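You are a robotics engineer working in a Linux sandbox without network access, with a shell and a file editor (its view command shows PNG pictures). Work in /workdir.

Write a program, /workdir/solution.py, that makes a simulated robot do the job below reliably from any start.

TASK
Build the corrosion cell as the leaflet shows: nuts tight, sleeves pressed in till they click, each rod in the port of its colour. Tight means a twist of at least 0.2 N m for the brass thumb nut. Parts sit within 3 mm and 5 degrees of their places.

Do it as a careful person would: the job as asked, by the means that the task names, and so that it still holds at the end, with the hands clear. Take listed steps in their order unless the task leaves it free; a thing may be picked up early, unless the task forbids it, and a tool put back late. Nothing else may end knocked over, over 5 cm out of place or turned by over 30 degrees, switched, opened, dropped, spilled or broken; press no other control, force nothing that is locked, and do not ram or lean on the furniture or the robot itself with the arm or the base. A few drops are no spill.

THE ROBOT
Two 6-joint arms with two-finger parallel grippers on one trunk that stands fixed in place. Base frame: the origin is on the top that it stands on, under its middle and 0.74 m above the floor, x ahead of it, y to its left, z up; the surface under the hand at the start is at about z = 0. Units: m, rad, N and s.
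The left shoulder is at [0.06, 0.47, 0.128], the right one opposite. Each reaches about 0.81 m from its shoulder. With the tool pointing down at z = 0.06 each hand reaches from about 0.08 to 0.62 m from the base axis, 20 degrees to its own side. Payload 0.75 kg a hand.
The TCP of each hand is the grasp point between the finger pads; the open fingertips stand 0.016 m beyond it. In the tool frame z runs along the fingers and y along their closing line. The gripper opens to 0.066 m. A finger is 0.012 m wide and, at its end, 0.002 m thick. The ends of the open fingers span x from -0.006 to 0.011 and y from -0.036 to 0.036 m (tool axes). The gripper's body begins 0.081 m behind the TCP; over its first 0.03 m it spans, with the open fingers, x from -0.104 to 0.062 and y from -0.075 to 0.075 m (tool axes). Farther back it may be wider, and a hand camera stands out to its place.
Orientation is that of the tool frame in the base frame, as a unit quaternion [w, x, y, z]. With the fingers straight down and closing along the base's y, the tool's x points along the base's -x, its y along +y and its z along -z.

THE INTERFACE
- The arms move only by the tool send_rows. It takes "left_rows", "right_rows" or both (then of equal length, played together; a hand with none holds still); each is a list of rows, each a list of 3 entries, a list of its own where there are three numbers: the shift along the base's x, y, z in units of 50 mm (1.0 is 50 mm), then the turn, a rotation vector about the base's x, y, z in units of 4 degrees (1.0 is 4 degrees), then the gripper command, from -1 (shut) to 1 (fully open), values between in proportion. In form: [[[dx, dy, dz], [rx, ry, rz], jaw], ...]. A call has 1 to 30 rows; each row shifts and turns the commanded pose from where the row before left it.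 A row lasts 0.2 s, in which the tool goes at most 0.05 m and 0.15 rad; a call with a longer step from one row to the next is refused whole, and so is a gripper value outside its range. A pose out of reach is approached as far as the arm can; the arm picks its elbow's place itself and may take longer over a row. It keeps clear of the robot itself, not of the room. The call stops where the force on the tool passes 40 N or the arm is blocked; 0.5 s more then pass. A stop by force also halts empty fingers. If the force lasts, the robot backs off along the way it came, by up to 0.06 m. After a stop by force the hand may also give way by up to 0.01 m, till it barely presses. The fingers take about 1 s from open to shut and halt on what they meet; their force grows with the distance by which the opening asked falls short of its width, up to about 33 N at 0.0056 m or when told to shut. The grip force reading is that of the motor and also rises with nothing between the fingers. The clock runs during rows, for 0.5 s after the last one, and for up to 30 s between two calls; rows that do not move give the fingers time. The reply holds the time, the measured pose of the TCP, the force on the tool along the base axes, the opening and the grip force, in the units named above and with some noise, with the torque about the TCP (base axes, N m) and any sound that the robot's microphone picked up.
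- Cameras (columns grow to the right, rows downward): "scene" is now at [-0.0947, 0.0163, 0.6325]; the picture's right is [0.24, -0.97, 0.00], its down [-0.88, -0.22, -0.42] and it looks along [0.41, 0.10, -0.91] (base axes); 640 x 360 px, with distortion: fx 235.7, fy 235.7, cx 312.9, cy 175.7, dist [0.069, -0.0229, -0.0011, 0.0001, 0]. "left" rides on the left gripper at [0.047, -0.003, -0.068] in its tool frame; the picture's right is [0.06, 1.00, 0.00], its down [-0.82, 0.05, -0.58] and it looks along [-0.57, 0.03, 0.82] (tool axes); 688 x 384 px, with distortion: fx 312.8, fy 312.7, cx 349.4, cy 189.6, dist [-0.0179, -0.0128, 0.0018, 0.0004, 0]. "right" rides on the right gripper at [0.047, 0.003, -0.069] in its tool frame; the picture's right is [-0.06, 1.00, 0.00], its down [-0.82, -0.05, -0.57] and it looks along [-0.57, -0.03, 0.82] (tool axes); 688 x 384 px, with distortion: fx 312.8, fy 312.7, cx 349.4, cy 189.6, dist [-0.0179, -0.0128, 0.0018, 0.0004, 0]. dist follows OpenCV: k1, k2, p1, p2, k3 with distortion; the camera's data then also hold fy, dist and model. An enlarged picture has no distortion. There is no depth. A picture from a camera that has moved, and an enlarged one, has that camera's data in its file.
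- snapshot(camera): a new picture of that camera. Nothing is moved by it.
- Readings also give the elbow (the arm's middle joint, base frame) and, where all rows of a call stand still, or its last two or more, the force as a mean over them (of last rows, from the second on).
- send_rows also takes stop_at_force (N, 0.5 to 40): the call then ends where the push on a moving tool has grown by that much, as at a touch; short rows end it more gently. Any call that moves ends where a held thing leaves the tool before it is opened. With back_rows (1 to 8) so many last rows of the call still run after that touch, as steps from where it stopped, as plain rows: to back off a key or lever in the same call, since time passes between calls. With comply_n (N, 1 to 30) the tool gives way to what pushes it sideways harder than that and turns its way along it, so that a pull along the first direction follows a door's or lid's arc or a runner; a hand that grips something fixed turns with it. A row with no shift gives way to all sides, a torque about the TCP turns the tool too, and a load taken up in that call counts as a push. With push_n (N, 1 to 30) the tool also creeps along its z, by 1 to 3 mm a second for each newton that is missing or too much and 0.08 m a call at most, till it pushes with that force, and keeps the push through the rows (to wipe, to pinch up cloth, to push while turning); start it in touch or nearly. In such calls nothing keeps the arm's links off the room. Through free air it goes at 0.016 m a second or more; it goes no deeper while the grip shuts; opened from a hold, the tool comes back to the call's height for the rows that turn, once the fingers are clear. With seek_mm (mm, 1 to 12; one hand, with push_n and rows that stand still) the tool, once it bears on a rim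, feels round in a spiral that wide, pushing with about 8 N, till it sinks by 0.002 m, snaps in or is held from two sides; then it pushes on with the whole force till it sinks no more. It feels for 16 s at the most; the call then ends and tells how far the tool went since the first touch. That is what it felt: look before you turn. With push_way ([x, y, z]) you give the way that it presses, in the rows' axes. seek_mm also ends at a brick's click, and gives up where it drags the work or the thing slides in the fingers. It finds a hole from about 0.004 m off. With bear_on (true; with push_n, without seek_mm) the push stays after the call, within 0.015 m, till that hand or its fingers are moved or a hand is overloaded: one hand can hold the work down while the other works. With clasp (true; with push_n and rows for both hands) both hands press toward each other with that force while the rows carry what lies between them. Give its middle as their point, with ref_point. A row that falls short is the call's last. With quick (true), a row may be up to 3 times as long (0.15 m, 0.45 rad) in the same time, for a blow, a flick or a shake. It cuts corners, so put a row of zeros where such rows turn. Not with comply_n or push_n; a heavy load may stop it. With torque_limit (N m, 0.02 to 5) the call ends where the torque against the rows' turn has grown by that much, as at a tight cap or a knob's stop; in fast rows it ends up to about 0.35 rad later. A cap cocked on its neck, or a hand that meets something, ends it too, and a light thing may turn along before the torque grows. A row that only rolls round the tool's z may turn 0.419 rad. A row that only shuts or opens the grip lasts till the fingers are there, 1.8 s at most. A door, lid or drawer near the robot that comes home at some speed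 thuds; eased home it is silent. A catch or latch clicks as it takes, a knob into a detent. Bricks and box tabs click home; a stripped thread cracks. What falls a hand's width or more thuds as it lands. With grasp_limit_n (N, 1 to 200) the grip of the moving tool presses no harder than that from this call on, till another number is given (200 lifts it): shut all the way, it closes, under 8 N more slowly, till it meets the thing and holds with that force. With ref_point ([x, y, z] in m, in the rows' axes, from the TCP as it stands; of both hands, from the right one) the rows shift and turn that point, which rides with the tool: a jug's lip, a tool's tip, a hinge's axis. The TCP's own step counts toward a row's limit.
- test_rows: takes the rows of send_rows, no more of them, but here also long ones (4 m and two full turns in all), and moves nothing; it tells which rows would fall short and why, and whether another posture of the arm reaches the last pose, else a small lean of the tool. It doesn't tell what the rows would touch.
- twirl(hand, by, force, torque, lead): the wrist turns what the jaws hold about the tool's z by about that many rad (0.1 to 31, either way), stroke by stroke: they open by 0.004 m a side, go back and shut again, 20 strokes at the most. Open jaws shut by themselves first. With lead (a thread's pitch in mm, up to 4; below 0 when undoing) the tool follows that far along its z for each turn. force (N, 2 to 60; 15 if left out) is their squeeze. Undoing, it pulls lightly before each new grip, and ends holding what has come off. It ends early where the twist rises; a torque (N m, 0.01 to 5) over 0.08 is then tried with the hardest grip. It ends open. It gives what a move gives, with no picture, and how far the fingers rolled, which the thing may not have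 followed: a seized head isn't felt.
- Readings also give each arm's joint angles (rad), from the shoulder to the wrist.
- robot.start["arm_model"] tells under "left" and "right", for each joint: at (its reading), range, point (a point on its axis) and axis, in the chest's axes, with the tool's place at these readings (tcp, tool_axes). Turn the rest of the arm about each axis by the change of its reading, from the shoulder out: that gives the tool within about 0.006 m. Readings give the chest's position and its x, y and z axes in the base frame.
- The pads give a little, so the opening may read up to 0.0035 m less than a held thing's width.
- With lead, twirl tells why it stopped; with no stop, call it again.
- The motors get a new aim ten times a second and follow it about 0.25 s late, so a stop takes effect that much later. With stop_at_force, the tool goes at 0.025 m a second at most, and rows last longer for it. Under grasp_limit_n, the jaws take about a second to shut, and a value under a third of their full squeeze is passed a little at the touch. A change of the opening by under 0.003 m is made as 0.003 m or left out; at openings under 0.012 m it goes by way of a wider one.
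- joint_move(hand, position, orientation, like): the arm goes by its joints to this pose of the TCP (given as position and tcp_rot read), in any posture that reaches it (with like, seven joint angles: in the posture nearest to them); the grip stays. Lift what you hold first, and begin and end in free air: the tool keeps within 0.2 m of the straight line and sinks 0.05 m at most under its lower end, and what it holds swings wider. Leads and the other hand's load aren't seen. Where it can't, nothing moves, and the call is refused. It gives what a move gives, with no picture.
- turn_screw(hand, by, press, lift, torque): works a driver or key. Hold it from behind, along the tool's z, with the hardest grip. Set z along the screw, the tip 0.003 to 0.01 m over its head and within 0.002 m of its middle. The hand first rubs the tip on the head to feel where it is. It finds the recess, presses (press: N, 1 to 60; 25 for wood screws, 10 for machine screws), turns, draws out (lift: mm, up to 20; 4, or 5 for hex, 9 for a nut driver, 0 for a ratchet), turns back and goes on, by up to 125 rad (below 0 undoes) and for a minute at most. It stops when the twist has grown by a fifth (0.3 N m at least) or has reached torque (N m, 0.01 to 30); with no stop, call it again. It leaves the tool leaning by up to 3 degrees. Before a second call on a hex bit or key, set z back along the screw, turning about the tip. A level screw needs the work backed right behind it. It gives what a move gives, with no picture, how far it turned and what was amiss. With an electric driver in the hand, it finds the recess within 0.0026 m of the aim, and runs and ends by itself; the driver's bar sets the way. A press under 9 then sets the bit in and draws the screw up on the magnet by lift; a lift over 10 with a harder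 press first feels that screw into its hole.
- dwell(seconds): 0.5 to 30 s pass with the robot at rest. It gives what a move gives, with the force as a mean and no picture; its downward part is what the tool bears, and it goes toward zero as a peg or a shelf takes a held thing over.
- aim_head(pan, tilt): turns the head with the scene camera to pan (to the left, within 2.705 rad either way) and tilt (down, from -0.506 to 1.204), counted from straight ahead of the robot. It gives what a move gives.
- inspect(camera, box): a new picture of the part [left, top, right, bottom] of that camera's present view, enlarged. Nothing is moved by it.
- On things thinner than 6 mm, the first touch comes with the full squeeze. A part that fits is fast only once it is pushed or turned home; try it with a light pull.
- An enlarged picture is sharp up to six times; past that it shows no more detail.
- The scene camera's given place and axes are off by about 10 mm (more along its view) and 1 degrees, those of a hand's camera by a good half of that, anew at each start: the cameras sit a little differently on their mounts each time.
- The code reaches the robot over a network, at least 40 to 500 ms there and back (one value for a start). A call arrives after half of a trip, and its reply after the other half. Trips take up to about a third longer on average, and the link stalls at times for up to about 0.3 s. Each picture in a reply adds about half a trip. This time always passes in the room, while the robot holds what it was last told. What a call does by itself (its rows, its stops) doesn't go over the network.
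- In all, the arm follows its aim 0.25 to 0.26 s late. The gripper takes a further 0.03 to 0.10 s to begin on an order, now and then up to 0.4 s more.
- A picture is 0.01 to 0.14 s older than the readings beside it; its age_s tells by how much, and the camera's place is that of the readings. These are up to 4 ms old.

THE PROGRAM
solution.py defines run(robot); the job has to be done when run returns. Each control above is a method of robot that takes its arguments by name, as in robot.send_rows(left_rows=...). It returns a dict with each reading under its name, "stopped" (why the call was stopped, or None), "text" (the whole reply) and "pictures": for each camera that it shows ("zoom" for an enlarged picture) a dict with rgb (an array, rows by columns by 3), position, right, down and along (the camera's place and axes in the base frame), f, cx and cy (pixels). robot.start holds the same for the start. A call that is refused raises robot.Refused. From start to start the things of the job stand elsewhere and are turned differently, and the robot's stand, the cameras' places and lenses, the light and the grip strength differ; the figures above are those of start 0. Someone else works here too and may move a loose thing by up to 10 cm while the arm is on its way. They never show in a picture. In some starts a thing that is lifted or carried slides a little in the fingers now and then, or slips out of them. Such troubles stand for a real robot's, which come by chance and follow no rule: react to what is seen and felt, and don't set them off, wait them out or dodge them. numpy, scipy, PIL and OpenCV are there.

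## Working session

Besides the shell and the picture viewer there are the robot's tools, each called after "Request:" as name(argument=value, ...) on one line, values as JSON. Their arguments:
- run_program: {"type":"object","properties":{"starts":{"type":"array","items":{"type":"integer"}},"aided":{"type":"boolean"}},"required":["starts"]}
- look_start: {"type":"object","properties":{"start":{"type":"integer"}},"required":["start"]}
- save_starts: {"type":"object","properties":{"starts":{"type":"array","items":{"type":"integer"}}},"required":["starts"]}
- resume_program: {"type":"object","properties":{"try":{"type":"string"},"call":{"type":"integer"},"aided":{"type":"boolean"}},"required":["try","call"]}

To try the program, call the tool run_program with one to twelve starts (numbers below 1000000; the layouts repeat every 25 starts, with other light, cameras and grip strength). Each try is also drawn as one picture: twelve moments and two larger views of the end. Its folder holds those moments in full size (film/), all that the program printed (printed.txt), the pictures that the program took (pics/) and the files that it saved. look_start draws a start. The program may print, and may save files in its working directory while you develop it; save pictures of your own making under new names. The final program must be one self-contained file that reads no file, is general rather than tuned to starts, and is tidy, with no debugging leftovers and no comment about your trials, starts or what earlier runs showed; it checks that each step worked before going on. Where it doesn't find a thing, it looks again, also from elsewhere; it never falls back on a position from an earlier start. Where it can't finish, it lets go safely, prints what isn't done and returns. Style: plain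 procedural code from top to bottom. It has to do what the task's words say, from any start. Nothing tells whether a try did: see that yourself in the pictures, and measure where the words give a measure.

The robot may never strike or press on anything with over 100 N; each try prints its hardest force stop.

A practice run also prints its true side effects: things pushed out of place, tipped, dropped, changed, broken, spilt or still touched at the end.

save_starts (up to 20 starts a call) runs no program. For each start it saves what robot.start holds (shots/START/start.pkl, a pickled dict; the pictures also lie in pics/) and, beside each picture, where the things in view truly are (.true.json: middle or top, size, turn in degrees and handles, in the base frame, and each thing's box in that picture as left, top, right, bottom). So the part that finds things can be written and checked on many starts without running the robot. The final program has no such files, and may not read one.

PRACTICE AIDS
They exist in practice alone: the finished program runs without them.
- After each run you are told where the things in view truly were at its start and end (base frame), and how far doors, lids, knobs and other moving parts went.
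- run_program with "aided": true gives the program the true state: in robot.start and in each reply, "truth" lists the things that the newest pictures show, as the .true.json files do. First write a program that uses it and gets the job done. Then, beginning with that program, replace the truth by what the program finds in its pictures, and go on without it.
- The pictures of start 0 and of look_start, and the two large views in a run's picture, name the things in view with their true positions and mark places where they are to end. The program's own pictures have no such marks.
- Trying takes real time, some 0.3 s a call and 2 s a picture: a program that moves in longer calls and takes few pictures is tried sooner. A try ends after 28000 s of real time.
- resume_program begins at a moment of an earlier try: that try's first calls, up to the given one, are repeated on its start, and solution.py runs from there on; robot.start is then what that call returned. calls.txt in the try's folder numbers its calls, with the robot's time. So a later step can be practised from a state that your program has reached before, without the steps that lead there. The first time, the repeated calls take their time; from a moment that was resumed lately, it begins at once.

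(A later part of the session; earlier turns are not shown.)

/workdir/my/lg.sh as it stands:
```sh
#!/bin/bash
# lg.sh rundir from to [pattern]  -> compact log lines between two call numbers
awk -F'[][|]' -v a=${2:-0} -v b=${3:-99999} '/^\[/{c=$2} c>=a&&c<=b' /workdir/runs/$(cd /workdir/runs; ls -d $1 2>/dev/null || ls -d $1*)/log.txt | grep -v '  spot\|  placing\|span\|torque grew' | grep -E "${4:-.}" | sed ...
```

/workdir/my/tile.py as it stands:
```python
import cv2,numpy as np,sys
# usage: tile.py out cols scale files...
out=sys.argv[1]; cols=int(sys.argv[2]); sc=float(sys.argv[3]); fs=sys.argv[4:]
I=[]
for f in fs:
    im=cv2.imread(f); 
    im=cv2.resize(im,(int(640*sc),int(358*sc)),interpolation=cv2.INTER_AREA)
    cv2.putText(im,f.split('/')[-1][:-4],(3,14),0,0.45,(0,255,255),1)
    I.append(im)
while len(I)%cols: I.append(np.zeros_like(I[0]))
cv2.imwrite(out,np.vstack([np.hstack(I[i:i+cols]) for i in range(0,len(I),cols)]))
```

```bash
cd /workdir
for d in runs/039*; do echo "== $d"; grep -h 'DROP [ao]' $d/log.txt | sed -E "s/^\[([0-9]+)[^]]*\]/\1/; s/'name': '[a-z ]*', //; s/'size': \[[^]]*\], //; s/'//g" | cut -c1-190 | grep -v 'after lift' ; done; for s in 14 2 28; do echo == $s; grep -B9 -A1 'force on the tool passed\|sticks above' runs/039_start$s/log.txt | grep -v 'TROUBLE the right\|  spot' | cut -c1-210; done
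```

```text
== runs/039_start1
137 DROP on the way 0.35 gasket [{centre: [0.242, 0.142, 0.006], yaw: -60.0, tilt: 0, foot_top_z: [0.0, 0.011]}]
== runs/039_start12
174 DROP on the way 0.88 gasket [{centre: [0.314, 0.017, 0.053], yaw: 9.0, tilt: 65, foot_top_z: [-0.017, 0.123]}]
== runs/039_start13
217 DROP on the way 0.39 lid [{centre: [0.419, 0.221, 0.014], yaw: -61.0, tilt: 0, foot_top_z: [0.0, 0.028]}]
== runs/039_start14
216 DROP on the way 0.54 lid [{centre: [0.329, 0.127, 0.014], yaw: -37.0, tilt: 0, foot_top_z: [0.0, 0.028]}]
== runs/039_start17
205 DROP on the way 0.17 lid [{centre: [0.27, 0.356, 0.014], yaw: 69.0, tilt: 0, foot_top_z: [0.0, 0.028]}]
== runs/039_start18
149 DROP on the way 0.69 gasket [{centre: [0.304, 0.068, 0.052], yaw: -79.0, tilt: 63, foot_top_z: [-0.015, 0.119]}]
== runs/039_start19
194 DROP on the way 0.32 lid [{centre: [0.319, 0.248, 0.014], yaw: -145.0, tilt: 0, foot_top_z: [0.0, 0.028]}]
== runs/039_start2
233 DROP on the way 0.35 lid [{centre: [0.38, 0.19, 0.014], yaw: -37.0, tilt: 0, foot_top_z: [0.0, 0.028]}]
== runs/039_start28
90 DROP on the way 0.48 jar [{centre: [0.184, 0.14, 0.041], yaw: -143.0, tilt: 0, foot_top_z: [0.0, 0.082]}]
== runs/039_start5
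194 DROP on the way 0.28 lid [{centre: [0.207, 0.238, 0.014], yaw: -82.0, tilt: 0, foot_top_z: [0.0, 0.028]}]
== runs/039_start6
142 DROP on the way 0.36 gasket [{centre: [0.369, 0.115, 0.006], yaw: -78.0, tilt: 0, foot_top_z: [0.0, 0.011]}]
198 DROP on the way 0.31 lid [{centre: [0.337, 0.276, 0.014], yaw: -123.0, tilt: 0, foot_top_z: [0.0, 0.028]}]
== runs/039_start8
137 DROP on the way 0.26 gasket [{centre: [0.419, 0.158, 0.006], yaw: -98.0, tilt: 0, foot_top_z: [0.0, 0.011]}]
192 DROP on the way 0.66 lid [{centre: [0.363, 0.115, 0.022], yaw: 54.0, tilt: 6, foot_top_z: [0.0, 0.045]}]
== 14
[230|422|694] searching ['lid'] []
[230|422|695] PLAN lid right [70. 20.] 2.257775489910132
[232|434|702] measure stand #45 (393.0 -65.4 0.3 | tilt 0.0 -0.0 yaw 86.7) 0.68 was (392.7 -65.0 0.0 | tilt 0.0 0.0 yaw 86.9) TRUE 386 -57 z 0..120 yaw -3.0
[234|438|706] measure lid #46 (338.4 121.0 1.5 | tilt -0.2 -0.1 yaw 52.5) 0.99 was (335.4 118.8 0.0 | tilt 0.0 0.0 yaw 52.7) TRUE 329 127 z 0..28 yaw -37.0
[238|446|711] closed in (0.5 0.6 0.7 | tilt -0.2 -0.1 yaw -0.1)
[239|446|713] measure lid #47 (338.5 121.5 1.8 | tilt -0.3 -0.0 yaw 52.5) 0.88 was (338.4 121.0 1.5 | tilt 0.0 0.0 yaw 52.5) TRUE 329 128 z 0..28 yaw -37.0
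[240|448|715] closed 0.0283 33.1
[242|450|719] load lid #48 0.89 [-1.42 -0.07  0.05  0.34 -0.38 -0.03] (341.3 124.1 42.6 | tilt -0.6 -0.2 yaw 52.5) TRUE 332 130 z 40..69 yaw -37.0
[243|452|722]    > send_rows F [-3.1, -4.9, -3.1] w 0.0283 | stops so far: 1, the hardest at 40 N / stopped in row 4 (right hand): the force on the tool passed its limit at 40 N (the readings are from after the
[244|454|724]    > send_rows F [7.5, 17.7, -4.3] w 0.0283 | right hand out of reach, approached as far as the arm can: row 5 (row 5: the arm is stretched; short by 0.01 m and 0.0 rad) / stops so far: 1, the har
== 2
[112|200|396] measure stand #23 (329.7 -61.4 0.2 | tilt 0.0 -0.1 yaw 1.5) 0.91 was (329.8 -61.2 0.0 | tilt 0.0 0.0 yaw 1.5) TRUE 326 -60 z 0..120 yaw -88.0
[115|206|405] load jar #24 0.43 [ 0.34 -0.59  0.12  0.57  7.89 -0.34] (323.4 -62.8 29.6 | tilt 6.1 2.1 yaw -28.2) TRUE 328 -59 z 9..93 yaw -41.0
[115|206|405] line_up [-8.27 -3.78] 14.0 [ 0.26 -8.57 -5.26  0.47  0.71  3.03]
[117|209|410] line_up [-1.9  -0.91] 12.6 [  2.38 -14.66  -2.71  -0.78   9.59  -1.18]
[119|212|414] line_up [-1.95 -0.73] 12.9 [  1.3  -15.06  -2.68   1.72   8.85  -4.01]
[121|214|418] line_up [-1.32 -0.92] 12.6 [  0.64 -14.35  -2.98   0.24   7.62  -8.81]
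[123|217|423] line_up [-1.17 -0.97] 12.6 [  1.12 -15.34  -1.34  -1.29   5.63  -8.18]
[125|219|427] line_up [-0.79 -0.7 ] 12.4 [  0.57 -16.45   1.58  -0.8    0.89  -7.51]
[127|222|431] line_up [-0.45 -0.55] 11.8 [  0.91 -14.69   0.87  -2.16   0.39  -7.37]
[128|225|435]    > send_rows F [2.2, 3.0, 1.2] w 0.0034 | stops so far: 1, the hardest at 40 N / stopped in row 9 (right hand): the force on the tool passed its limit at 40 N (the readings are from after the st
[130|228|441] load jar #25 0.45 [-0.35 -0.14  5.58  0.32 -0.41 -0.21] (334.4 -58.6 139.8 | tilt -0.9 0.1 yaw -27.3) TRUE 328 -57 z 131..214 yaw -41.0
== 28
[236|420|679] line_up [-0.47  0.95] 3.0 [ 1.15  3.32  1.83 -3.08  2.56  3.11]
[238|422|682] line_up [-0.46  0.7 ] 2.8 [-0.14  5.1  -0.53 -0.69  4.08  1.68]
[240|425|685] line_up [-0.33 -0.38] 5.7 [-0.29  0.21 -2.26 -1.3   1.3   1.59]
[241|427|688] dipped to -13.6 of -10.0 [ -0.73   0.77 -13.61] [-0.6  4.7 -5.8]
[242|429|691] sink [0.08 0.23 7.22] [ 1.8 -5.1  9.6] 0.0285
[243|430|693] sink [ 0.11  0.13 11.34] [ 0.6 -1.8 12.5] 0.0285
[244|432|696] sink [-0.01  0.5  15.49] [-4.5 16.7  6.8] 0.0285
[245|432|697] load lid #54 0.89 [ 0.06  0.01 -0.24 -0.65  1.16  0.02] (191.0 17.7 99.2 | tilt 0.2 0.2 yaw 175.0) TRUE 201 10 z 99..127 yaw 84.0
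[245|432|697] lowered to 5.7 [ 0.2  -0.42  5.72] drift [0. 0. 0.]
[245|432|697] TROUBLE the lid sticks above its seat File "solution.py", line 1655, in lower
[247|435|702] load lid #55 0.91 [ 0.45 -0.02  6.79  0.43  0.21 -0.11] (190.9 16.3 142.3 | tilt 0.5 0.6 yaw 175.0) TRUE 201 9 z 141..172 yaw 84.0
```

```bash
cd /workdir && W=200 my/lg.sh 039_start2 82 116 '.' | head -20; W=260 my/lg.sh 039_start14 242 250 '.' | head; python3 my/tile.py my/a.png 3 0.62 runs/039_start2/dbg/02[0124]_*.jpg runs/039_start14/dbg/048_*.jpg runs/039_start28/dbg/054_*.jpg
```

```text
82 closed 0.0046 33.3
84 load jar #17 0.61 [ 0.13 0.24 1.81 -0.66 0.18 -0.04] (160.3 -45.5 34.3 | 0.8 0.6 -0.1) T 158 -46 z 34..118 -8.0
87 DROP after lift jar [{'name': 'glass jar', 'centre': [0.156, -0.038, 0.041], 'size': [0.1, 0.1, 0.082], 'yaw': -10.0, 'tilt': 0, 'foot_top_z': [0.0, 0.082]}]
87 TROUBLE let go on purpose File "solution.py", line 2397, in _dropped
89 STEP install_next ['jar'] 
100 scene view #18
100 searching ['jar'] []
100 PLAN jar right [50. 0.] 0.6900497152201595
102 measure jar #19 (159.8 -38.2 -0.3 | 0 0.1 -0.0) 0.67 T 156 -38 z 0..82 -10.0
105 closed in (0.1 0.4 1.0 | 0.1 -0.1 -0.4)
106 measure jar #20 (159.7 -38.2 0 | 0 0 -0.0) 0.54 T 156 -38 z 0..82 -10.0
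107 closed 0.0042 32.6
109 load jar #21 0.38 [ 0.07 -0.16 -0.51 0.51 -2.33 -0.03] (161.6 -38.3 33.8 | -1.7 -0.8 0.4) T 160 -44 z -1..98 -11.0
111 load jar #22 0.44 [ 0.44 -0.18 2.77 -0.07 -0.75 -0.29] (330.8 -61.4 136.0 | -0.8 -0.5 -28.3) T 326 -66 z 105..202 -40.0
112 measure stand #23 (329.7 -61.4 0.2 | 0 -0.1 1.5) 0.91 T 326 -60 z 0..120 -88.0
115 load jar #24 0.43 [ 0.34 -0.59 0.12 0.57 7.89 -0.34] (323.4 -62.8 29.6 | 6.1 2.1 -28.2) T 328 -59 z 9..93 -41.0
115 line_up [-8.27 -3.78] 14.0 [ 0.26 -8.57 -5.26 0.47 0.71 3.03]
242 load lid #48 0.89 [-1.42 -0.07 0.05 0.34 -0.38 -0.03] (341.3 124.1 42.6 | -0.6 -0.2 52.5) T 332 130 z 40..69 -37.0
243 > send_rows F [-3.1, -4.9, -3.1] w 0.0283 | stops so far: 1, the hardest at 40 N / stopped in row 4 (right hand): the force on the tool passed its limit at 40 N (the readings are from after the stop); the commanded pose is now the measured one
243 TROUBLE the right arm was stopped on its way: stopped in row 4 (right hand): the force on the tool passed its limit at 40 N (the readings are from after the stop); the commanded pose is now the measured one File "solution.py", line 756, in play_freely
244 > send_rows F [7.5, 17.7, -4.3] w 0.0283 | right hand out of reach, approached as far as the arm can: row 5 (row 5: the arm is stretched; short by 0.01 m and 0 rad) / stops so far: 1, the hardest at 40 N
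246 load lid #49 0.89 [-0.01 0.01 -0. 0.01 0. -0.01] (333.3 108.9 41.9 | 1.7 4.7 52.2) T 324 116 z 31..76 -38.0
250 load lid #50 0.89 [ 0.01 -0. -0.02 0.01 0.01 0.01] (338.4 122.8 43.2 | -0.1 -0.1 52.6) T 329 129 z 41..70 -37.0
```

View /workdir/my/a.png

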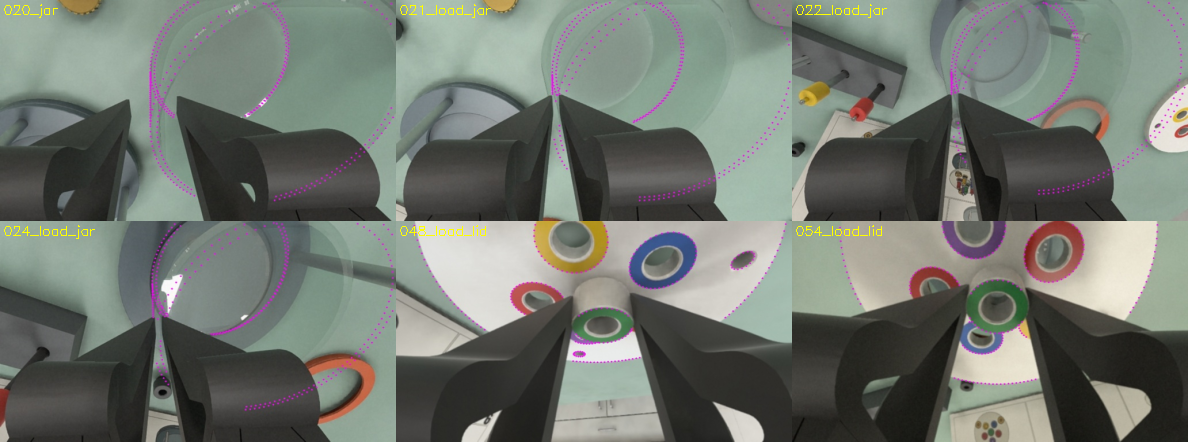

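```bash
cd /workdir && ls && wc -l src/* && cat build.sh
```

```text
__pycache__
build.sh
my
pics
runs
shots
solution.py
src
start0
   157 src/a_geometry.py
   229 src/b_parts.py
   230 src/c_vision.py
   285 src/d_motion.py
   141 src/e_look.py
   265 src/f_find.py
   395 src/g_handle.py
   195 src/h_survey.py
   321 src/i_steps.py
   103 src/z_main.py
  2321 total
#!/bin/bash
# build.sh dev [extra main]  -> development build;  build.sh final -> final program
cd /workdir
join() { for f in src/[a-z]_*.py; do sed -e :a -e '/^\n*$/{$d;N;ba' -e '}' "$f"; echo; echo; done | sed -e :a -e '/^\n*$/{$d;N;ba' -e '}'; }
if [ "$1" = final ]; then join | grep -vE '^\s*note\(' > solution.py; else shift; (join; echo; cat my/z_hooks.py "$@") > solution.py; fi
python3 -m py_compile solution.py && echo built $(wc -l < solution.py)
```

```bash
cd /workdir && cat src/a_geometry.py src/b_parts.py
```

```text
"""Builds the corrosion cell: jar, gasket, lid, thumb nuts, port sleeves and rods.

The scene camera finds the parts roughly. Each hand camera is calibrated against
its own fingers and a large part, and then measures every part and every seat by
fitting a model of its edges. Poses are 4 x 4 matrices in the base frame.
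"""
import functools
import math
import re

import cv2
import numpy as np
from scipy.optimize import linear_sum_assignment
from scipy.spatial.transform import Rotation

MM = 0.001
DEG = math.pi / 180
UP = np.array([0.0, 0.0, 1.0])
HEADINGS = np.arange(36) * 10 * DEG


# ---------------------------------------------------------------- poses

def rot_y(a):
    c, s = math.cos(a), math.sin(a)
    return np.array([[c, 0, s], [0, 1, 0], [-s, 0, c]])


def rot_z(a):
    c, s = math.cos(a), math.sin(a)
    return np.array([[c, -s, 0], [s, c, 0], [0, 0, 1]])


def rot_exp(w):
    return cv2.Rodrigues(np.array(w, float))[0]


def rot_log(R):
    return Rotation.from_matrix(R).as_rotvec()


def pose(p=(0, 0, 0), R=None):
    T = np.eye(4)
    T[:3, 3] = p
    if R is not None:
        T[:3, :3] = R
    return T


def inverse(T):
    return pose(-T[:3, :3].T @ T[:3, 3], T[:3, :3].T)


def apply(T, points):
    return np.asarray(points) @ T[:3, :3].T + T[:3, 3]


def shifted(T, d):
    return pose(T[:3, 3] + d, T[:3, :3])


def raised(T, height):
    return shifted(T, height * UP)


def nudged(T, x):
    """T shifted by x[:3] and turned by x[3:] in its own axes."""
    return T @ pose(x[:3], rot_exp(x[3:6]))


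def difference(A, B):
    """The nudge that takes pose A to pose B."""
    D = inverse(A) @ B
    return np.r_[D[:3, 3], rot_log(D[:3, :3])]


def upright(x, y, z=0.0, yaw=0.0):
    return pose((x, y, z), rot_z(yaw))


def yaw_of(T):
    return math.atan2(T[1, 0] - T[0, 1], T[0, 0] + T[1, 1])


def tilt_of(T):
    return math.acos(min(1.0, max(-1.0, T[2, 2])))


def fallen(T):
    return tilt_of(T) > 7 * DEG


def wrap(a):
    return (a + math.pi) % (2 * math.pi) - math.pi


def polar(radius, angle):
    return radius * math.cos(angle), radius * math.sin(angle)


def length(v):
    return float(np.linalg.norm(v))


def apart(A, B):
    """Level distance between two poses."""
    return length(A[:2, 3] - B[:2, 3])


# ---------------------------------------------------------------- the arms

SHOULDER = {"left": np.array([0.06, 0.47, 0.128]), "right": np.array([0.06, -0.47, 0.128])}
UPPER_ARM = np.array([0.05955, 0.0, 0.3])
FOREARM = 0.3
HAND = 0.1997
JOINT_LOW = np.array([-3.0, -1.78, 0.23, -2.0, 0.25, -3.0])
JOINT_HIGH = np.array([3.0, 1.19, 2.75, 2.0, 2.17, 3.0])
RAIL = [(x, y, -0.078) for x in (-0.029, 0.029) for y in (-0.075, 0.0, 0.075)]
KEEP_OUT = 0.116        # the robot does not bring the gripper's rail nearer than this to the arm's base
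CAMERA_MOUNT = {
    side: pose((0.047, -0.0027 * s, -0.0688), rot_z(-3.44 * DEG * s) @ rot_y(-0.6125) @ rot_z(math.pi / 2))
    for side, s in (("left", 1), ("right", -1))}


def forward(side, q):
    R = rot_z(q[0]) @ rot_y(q[1])
    p = SHOULDER[side] + R @ UPPER_ARM
    R = R @ rot_y(q[2])
    p = p + R[:, 2] * FOREARM
    R = R @ rot_z(q[3]) @ rot_y(q[4]) @ rot_z(q[5])
    return pose(p + R[:, 2] * HAND, R)


def backward(side, T):
    """Joint angles for a tool pose, elbow up; None beyond the arm's length."""
    w = T[:3, 3] - T[:3, 2] * HAND - SHOULDER[side]
    upper, crook = length(UPPER_ARM), math.atan2(UPPER_ARM[0], UPPER_ARM[2])
    c = (w @ w - upper ** 2 - FOREARM ** 2) / (2 * upper * FOREARM)
    if abs(c) > 1:
        return None
    bend = math.acos(c)
    waist = math.atan2(w[1], w[0])
    lean = math.atan2(math.hypot(w[0], w[1]), w[2]) - math.atan2(FOREARM * math.sin(bend), upper + FOREARM * c)
    M = (rot_z(waist) @ rot_y(lean + bend)).T @ T[:3, :3]
    return np.array([waist, lean - crook, bend + crook, math.atan2(M[1, 2], M[0, 2]),
                     math.acos(min(1.0, max(-1.0, M[2, 2]))), math.atan2(M[2, 1], -M[2, 0])])


def tool_axes(heading, pitch=0.0):
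    """Fingers down, the camera looking toward heading; with pitch the fingertips lead that way."""
    return rot_z(heading) @ rot_y(math.pi - pitch)


def bearing(side, p):
    return math.atan2(p[1] - SHOULDER[side][1], p[0] - SHOULDER[side][0])


# ---------------------------------------------------------------- the parts
# Sizes in mm, from the middle of each part's foot.

STUDS = [polar(65, a * DEG) for a in (0, 125, -125)]
PORTS = [("green", (0, 0, 28.2))] + [
    (colour, polar(33, a * DEG) + (10.0,))
    for colour, a in (("red", 72), ("red", 288), ("yellow", 216), ("blue", 144), ("purple", 0))]
JAR_SEAT, GASKET_SEAT, LID_SEAT, NUT_SEAT, ROD_SEAT = 9, 83, 94, 104, 31
SPIGOT = 9
KEYED = ("stand", "lid")
SMALL = ("nut", "sleeve", "rod", "long rod")
RACK_DEPTH = 36 * MM
RACK_SLOTS = (np.arange(6) - 2.5) * 46 * MM


def part_model(rims, flanks, solids, tubes=None, faint=6.0):
    """Edges to be seen, and tubes (x, y, z0, z1, outer radius, inner radius) to keep clear of."""
    tubes = [s + (-99,) for s in solids] if tubes is None else tubes
    rims, flanks, solids, tubes = ([tuple(v * MM for v in e) for e in es] for es in (rims, flanks, solids, tubes))
    return {"rims": rims, "flanks": flanks, "solids": solids, "tubes": np.array(tubes), "faint": faint,
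            "middle": float(np.mean([r[2] for r in rims])), "top": max(t[3] for t in tubes),
            "radius": max(math.hypot(t[0], t[1]) + t[4] for t in tubes)}


def rod_kind(colour):
    return "long rod" if colour == "green" else "rod"


def rod_model(shaft):
    """A shaft of this length under a chamfered cap with a pin."""
    return part_model([(0, 0, shaft + 26, 7.15), (0, 0, shaft + 25.2, 7.95), (0, 0, shaft + 1, 7.95), (0, 0, 3.6, 3.97)],
                      [(0, 0, shaft + 2, shaft + 24, 7.95), (0, 0, 5, shaft - 1, 3.97)],
                      [(0, 0, 3, shaft + 1, 3.9), (0, 0, shaft + 1, shaft + 25.2, 7.9), (0, 0, shaft + 25, shaft + 26, 7.05),
                       (0, 0, shaft + 26, shaft + 36, 3)])


MODELS = {
    "stand": part_model([(0, 0, 15.4, 77.4), (0, 0, 15.4, 52)] + [(x, y, 120, 3) for x, y in STUDS],
                        [(x, y, 22, 116, 3.95) for x, y in STUDS],
                        [(0, 0, 0, 15.4, 77.4)] + [(x, y, 0, 119, 3.95) for x, y in STUDS], faint=5.0),
    "jar": part_model([(0, 0, 81.5, 50), (0, 0, 81.5, 47.1), (0, 0, 0.3, 50), (0, 0, 3, 47.1)],
                      [(0, 0, 5, 78, 50)], [], [(0, 0, 0, 82, 50, 47), (0, 0, 0, 3, 50, -99)], faint=2.5),
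    "gasket": part_model([(0, 0, 10.9, 55.8), (0, 0, 10.9, 43.8)], [], [], [(0, 0, 0, 11, 56, 44)]),
    "lid": part_model([(0, 0, 10, 78.1), (0, 0, 28.2, 13.7)] + [(x, y, 10, 13.83) for _, (x, y, _) in PORTS[1:]]
                      + [(x, y, 9.5, 4.5) for x, y in STUDS], [],
                      [(0, 0, 0, 9.5, 78), (0, 0, 0, 28.2, 13.9)]),
    "nut": part_model([(0, 0, 15.5, 13), (0, 0, 15.5, 5.1), (0, 0, 14.7, 4.3), (0, 0, 4.2, 13.5), (0, 0, 0, 8.1),
                       (0, 0, 0, 4.9), (0, 0, 0.8, 4.1)], [(0, 0, 5.5, 14, 13.4)],
                      [(0, 0, 4.5, 15, 13.0), (0, 0, 0, 4.5, 8)], [(0, 0, 0, 16, 13.8, -99)]),
    "sleeve": part_model([(0, 0, 22.4, 10.45), (0, 0, 22.1, 4.3), (0, 0, 9.3, 10.45), (0, 0, 0.5, 6.7), (0, 0, 0.2, 4.6)],
                         [(0, 0, 10, 21.5, 10.5), (0, 0, 3, 8, 7)], [(0, 0, 9, 22.4, 10.35), (0, 0, 1.5, 9, 6.9)]),
    "rod": rod_model(87),
    "long rod": rod_model(105),
}

# How each part is handled: the height of the pinch on the part, how far the fingertips reach past it,
# its distance from the part's axis, the width there, the opening before, and how far the part is lifted;
# then the heights over its seat at which it arrives, at which it enters and at which it comes to rest.
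SIZES = ("height", "depth", "aside", "width", "opening", "lift", "rise", "entry", "rest")
HANDLING = {
    kind: dict(zip(SIZES, np.array(mm) * MM), kind=kind, lengthwise=False, cost=0.0) for kind, mm in {
        "jar": (70, 10, 48.5, 3, 24, 40, 128, 6.4, 0), "gasket": (6.5, 4, 50, 12, 26, 40, 54, 8, 0),
        "lid": (20.5, 6, 0, 28, 44, 40, 50, 26, 0), "nut": (11, 6, 0, 27, 42, 40, 52, 16, 7.5),
        "sleeve": (17, 5, 0, 21, 35, 40, 52, 9, 1), "rod": (106, 7, 0, 16, 28, 55, 101, 87, 1),
        "long rod": (123, 8, 0, 16, 28, 55, 119, 105, 1)}.items()}


def usual_holds(kind):
    """How a part is held to be put on its seat; a ring may be pinched by its near or its far side."""
    hold = HANDLING[kind]
    return [hold, dict(hold, aside=-hold["aside"])] if hold["aside"] else [hold]


def other_holds(kind):
    """How else a small part may be held to be moved: a rod by its shaft, the others by their ends."""
    hold, top = dict(HANDLING[kind], cost=1.5), MODELS[kind]["top"]
    if "rod" in kind:
        return [dict(hold, height=height, depth=0.004, width=0.008, opening=0.022) for height in (0.07, 0.045, 0.02)]
    return [dict(hold, height=top / 2, depth=0.007, width=top, opening=top + 0.014, lengthwise=True)]


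def lowest(kind, T):
    """The height of a part's lowest point."""
    if kind not in SMALL or not fallen(T):
        return T[2, 3]
    return min(T[2, 3] + z * T[2, 2] - radius * math.sin(tilt_of(T))
               for _, _, z0, z1, radius in MODELS[kind]["solids"] for z in (z0, z1))


def head_of(kind, T):
    """The middle of the thick piece by which a small part is seen and held."""
    return apply(T, (0, 0, HANDLING[kind]["height"] - 4 * MM))


def resting(kind, R, place):
    """The pose of a small part that is turned by R and rests with its head over a place."""
    T = pose(place - head_of(kind, pose(R=R)), R)
    return raised(T, place[2] - lowest(kind, T))


def new_things():
    """Everything on the bench. A thing's pose is None till it is found, its seat till it is part of the cell."""
    kinds = ["leaflet", "rack", "stand", "jar", "gasket", "lid"] + ["nut"] * len(STUDS) + ["sleeve"] * len(PORTS)
    things = [{"kind": kind, "name": kind} for kind in kinds]
    things += [{"kind": rod_kind(colour), "name": colour + " rod", "colour": colour} for colour, _ in PORTS]
    return [dict(thing, pose=None, doubt=0.035, seat=np.eye(4) if thing["kind"] == "stand" else None,
                 fast=False, tried=[]) for thing in things]


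def loose(things, kind):
    """The things of a kind that are not yet part of the cell."""
    return [thing for thing in things if kind in thing["kind"] and thing["seat"] is None]


def the(things, kind):
    return next(thing for thing in things if thing["kind"] == kind)


def cell_mark(things):
    """The part by which the cell is best seen."""
    return the(things, "stand" if loose(things, "lid") else "lid")


def set_pose(things, part, T):
    """Gives a part a new pose, or None; the parts of the cell move as one."""
    part["pose"] = T
    if part["seat"] is not None:
        for thing in things:
            if thing["seat"] is not None:
                thing["pose"] = None if T is None else T @ inverse(part["seat"]) @ thing["seat"]


# ---------------------------------------------------------------- keeping clear

FULL_OPENING = 66 * MM
SPARE = 6 * MM      # by so much the balls that cover the gripper's body exceed it
TIP = np.array([2.5, 0.0, 16.0]) * MM
FINGER_EDGES = np.array([[(7.5, 1.73, 16), (14.91, 17.79, -20)], [(7.5, -0.08, 16), (-2.5, -0.08, 16)],
                         [(-2.5, -0.08, 16), (-18.71, 4.6, -30)]]) * MM
ROBOT_FEET = [(0, 0, 0, 0.03, 0.055, -1), (0, 0, 0, 0.13, 0.045, -1)] + [
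    (x, y, 0, top, radius, -1) for x, y, _ in SHOULDER.values() for top, radius in ((0.02, 0.112), (0.16, 0.062))]
MAST = (pose((-0.08, 0, 0.36), rot_y(-0.31)), (0.035, 0.035, 0.3))
SURROUNDINGS = [(pose(middle), (1.0, 1.0, 0.25)) for middle in ((0, 1.64, 0), (0, -1.64, 0), (-1.18, 0, 0))]


def finger_section(h):
    """Least and most x and y of a shut finger, h mm behind its tip."""
    return -2.5 - 0.352 * h, 7.5 + 0.21 * h + 0.4 * max(0, h - 48), 0.1 * h, min(1.7 + 0.446 * h, 14 + 0.13 * h)


def lattice(x0, x1, y0, y1, z0, z1, step):
    axes = [np.linspace(a, b, int(math.ceil((b - a) / step)) + 1) for a, b in ((x0, x1), (y0, y1), (z0, z1))]
    return np.stack(np.meshgrid(*axes), -1).reshape(-1, 3)


def padded(points, margin):
    return np.c_[points, np.full(len(points), margin)] * MM


FINGER_POINTS = np.vstack([padded(lattice(*finger_section(h), 16 - h, 16 - h, 5 + 0.1 * h), 0.06 * h)
                           for h in (0, 5, 11, 18, 26, 35, 45, 55, 66, 78)])
BODY_POINTS = np.vstack([
    padded(lattice(-18, 18, -68, 68, -84, -71, 13), 11), padded(lattice(-20, 10, -12, 12, -190, -100, 30), 24),
    padded(lattice(34, 54, 0, 0, -79, -79, 10), 18), padded(lattice(-92, -48, -12, 12, -122, -106, 24), 21)])


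def hand_points(opening):
    """Balls (x, y, z, radius) that cover the gripper, in the tool's frame."""
    finger = FINGER_POINTS + (0, opening / 2, 0, 0)
    return np.vstack([finger, finger * (1, -1, 1, 1), BODY_POINTS])


def load_points(kind, grip):
    """Balls that cover a part held at this pose in the tool's frame."""
    points = []
    for x, y, z0, z1, radius, _ in MODELS[kind]["tubes"]:
        a = np.linspace(0, 2 * math.pi, 24 if radius > 0.02 else 6, endpoint=False)
        for z in np.linspace(z0, z1, 2 + int((z1 - z0) / 0.015)):
            points.append(np.c_[x + radius * np.cos(a), y + radius * np.sin(a), np.full(len(a), z)])
    points = apply(grip, np.vstack(points))
    return np.c_[points, np.full(len(points), 0.005)]


def obstacles(things, without=()):
    """Upright tubes and boxes (pose, half sizes) for the robot, the things on the bench and what may stand beside it."""
    tubes, boxes = list(ROBOT_FEET), [MAST] + SURROUNDINGS
    for thing in things:
        T, pad = thing["pose"], thing["doubt"]
        if any(thing is other for other in without) or T is None:
            continue
        if thing["kind"] == "leaflet":
            boxes.append((T @ pose((0.088, 0, 0.125), rot_y(0.548)), np.add((0.012, 0.22, 0.158), pad)))
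            boxes.append((T @ pose((0.14, 0, 0.04)), np.add((0.08, 0.21, 0.05), pad)))
        elif thing["kind"] == "rack":
            boxes.append((T @ pose((0, 0, 0.02)), (0.021 + pad, 0.139 + pad, 0.023)))
        else:
            for x, y, z0, z1, outer, inner in MODELS[thing["kind"]]["tubes"]:
                low, high = apply(T, [(x, y, z0), (x, y, z1)])
                if tilt_of(T) < 0.3:
                    tubes.append((*(low[:2] + high[:2]) / 2, low[2], high[2] + pad / 3, outer + pad, inner - pad))
                else:
                    boxes.append((pose((low + high) / 2, T[:3, :3]), (outer, outer, (z1 - z0) / 2)))
    return np.array(tubes), boxes


def distances(points, around):
    """Distance from each point to the nearest obstacle, the bench's top included."""
    tubes, boxes = around
    r = np.hypot(points[:, :1] - tubes[:, 0], points[:, 1:2] - tubes[:, 1])
    a = np.maximum(r - tubes[:, 4], tubes[:, 5] - r)
    b = np.maximum(points[:, 2:3] - tubes[:, 3], tubes[:, 2] - points[:, 2:3])
    nearest = np.where((a > 0) & (b > 0), np.hypot(a, b), np.maximum(a, b)).min(1)
    for T, half in boxes:
        e = abs((points - T[:3, 3]) @ T[:3, :3]) - half
        nearest = np.minimum(nearest, np.linalg.norm(np.maximum(e, 0), axis=1) + np.minimum(e.max(1), 0))
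    return nearest


def clearance(side, q, T, balls, around):
    """The least gap between the obstacles and the forearm at q or the balls of the hand at T."""
    R = rot_z(q[0]) @ rot_y(q[1])
    elbow = SHOULDER[side] + R @ UPPER_ARM
    forearm = elbow + np.outer((0, 0.1, 0.15, 0.2, 0.25, 0.3), (R @ rot_y(q[2]))[:, 2])
    points = np.vstack([apply(T, balls[:, :3]), forearm])
    radii = np.r_[balls[:, 3], np.full(len(forearm), 0.042)]
    over_bench = (points[:, 2] - radii + np.where(radii < 0.003, 0.006, 0)).min()
    return min(over_bench, (distances(points, around) - radii).min())
```

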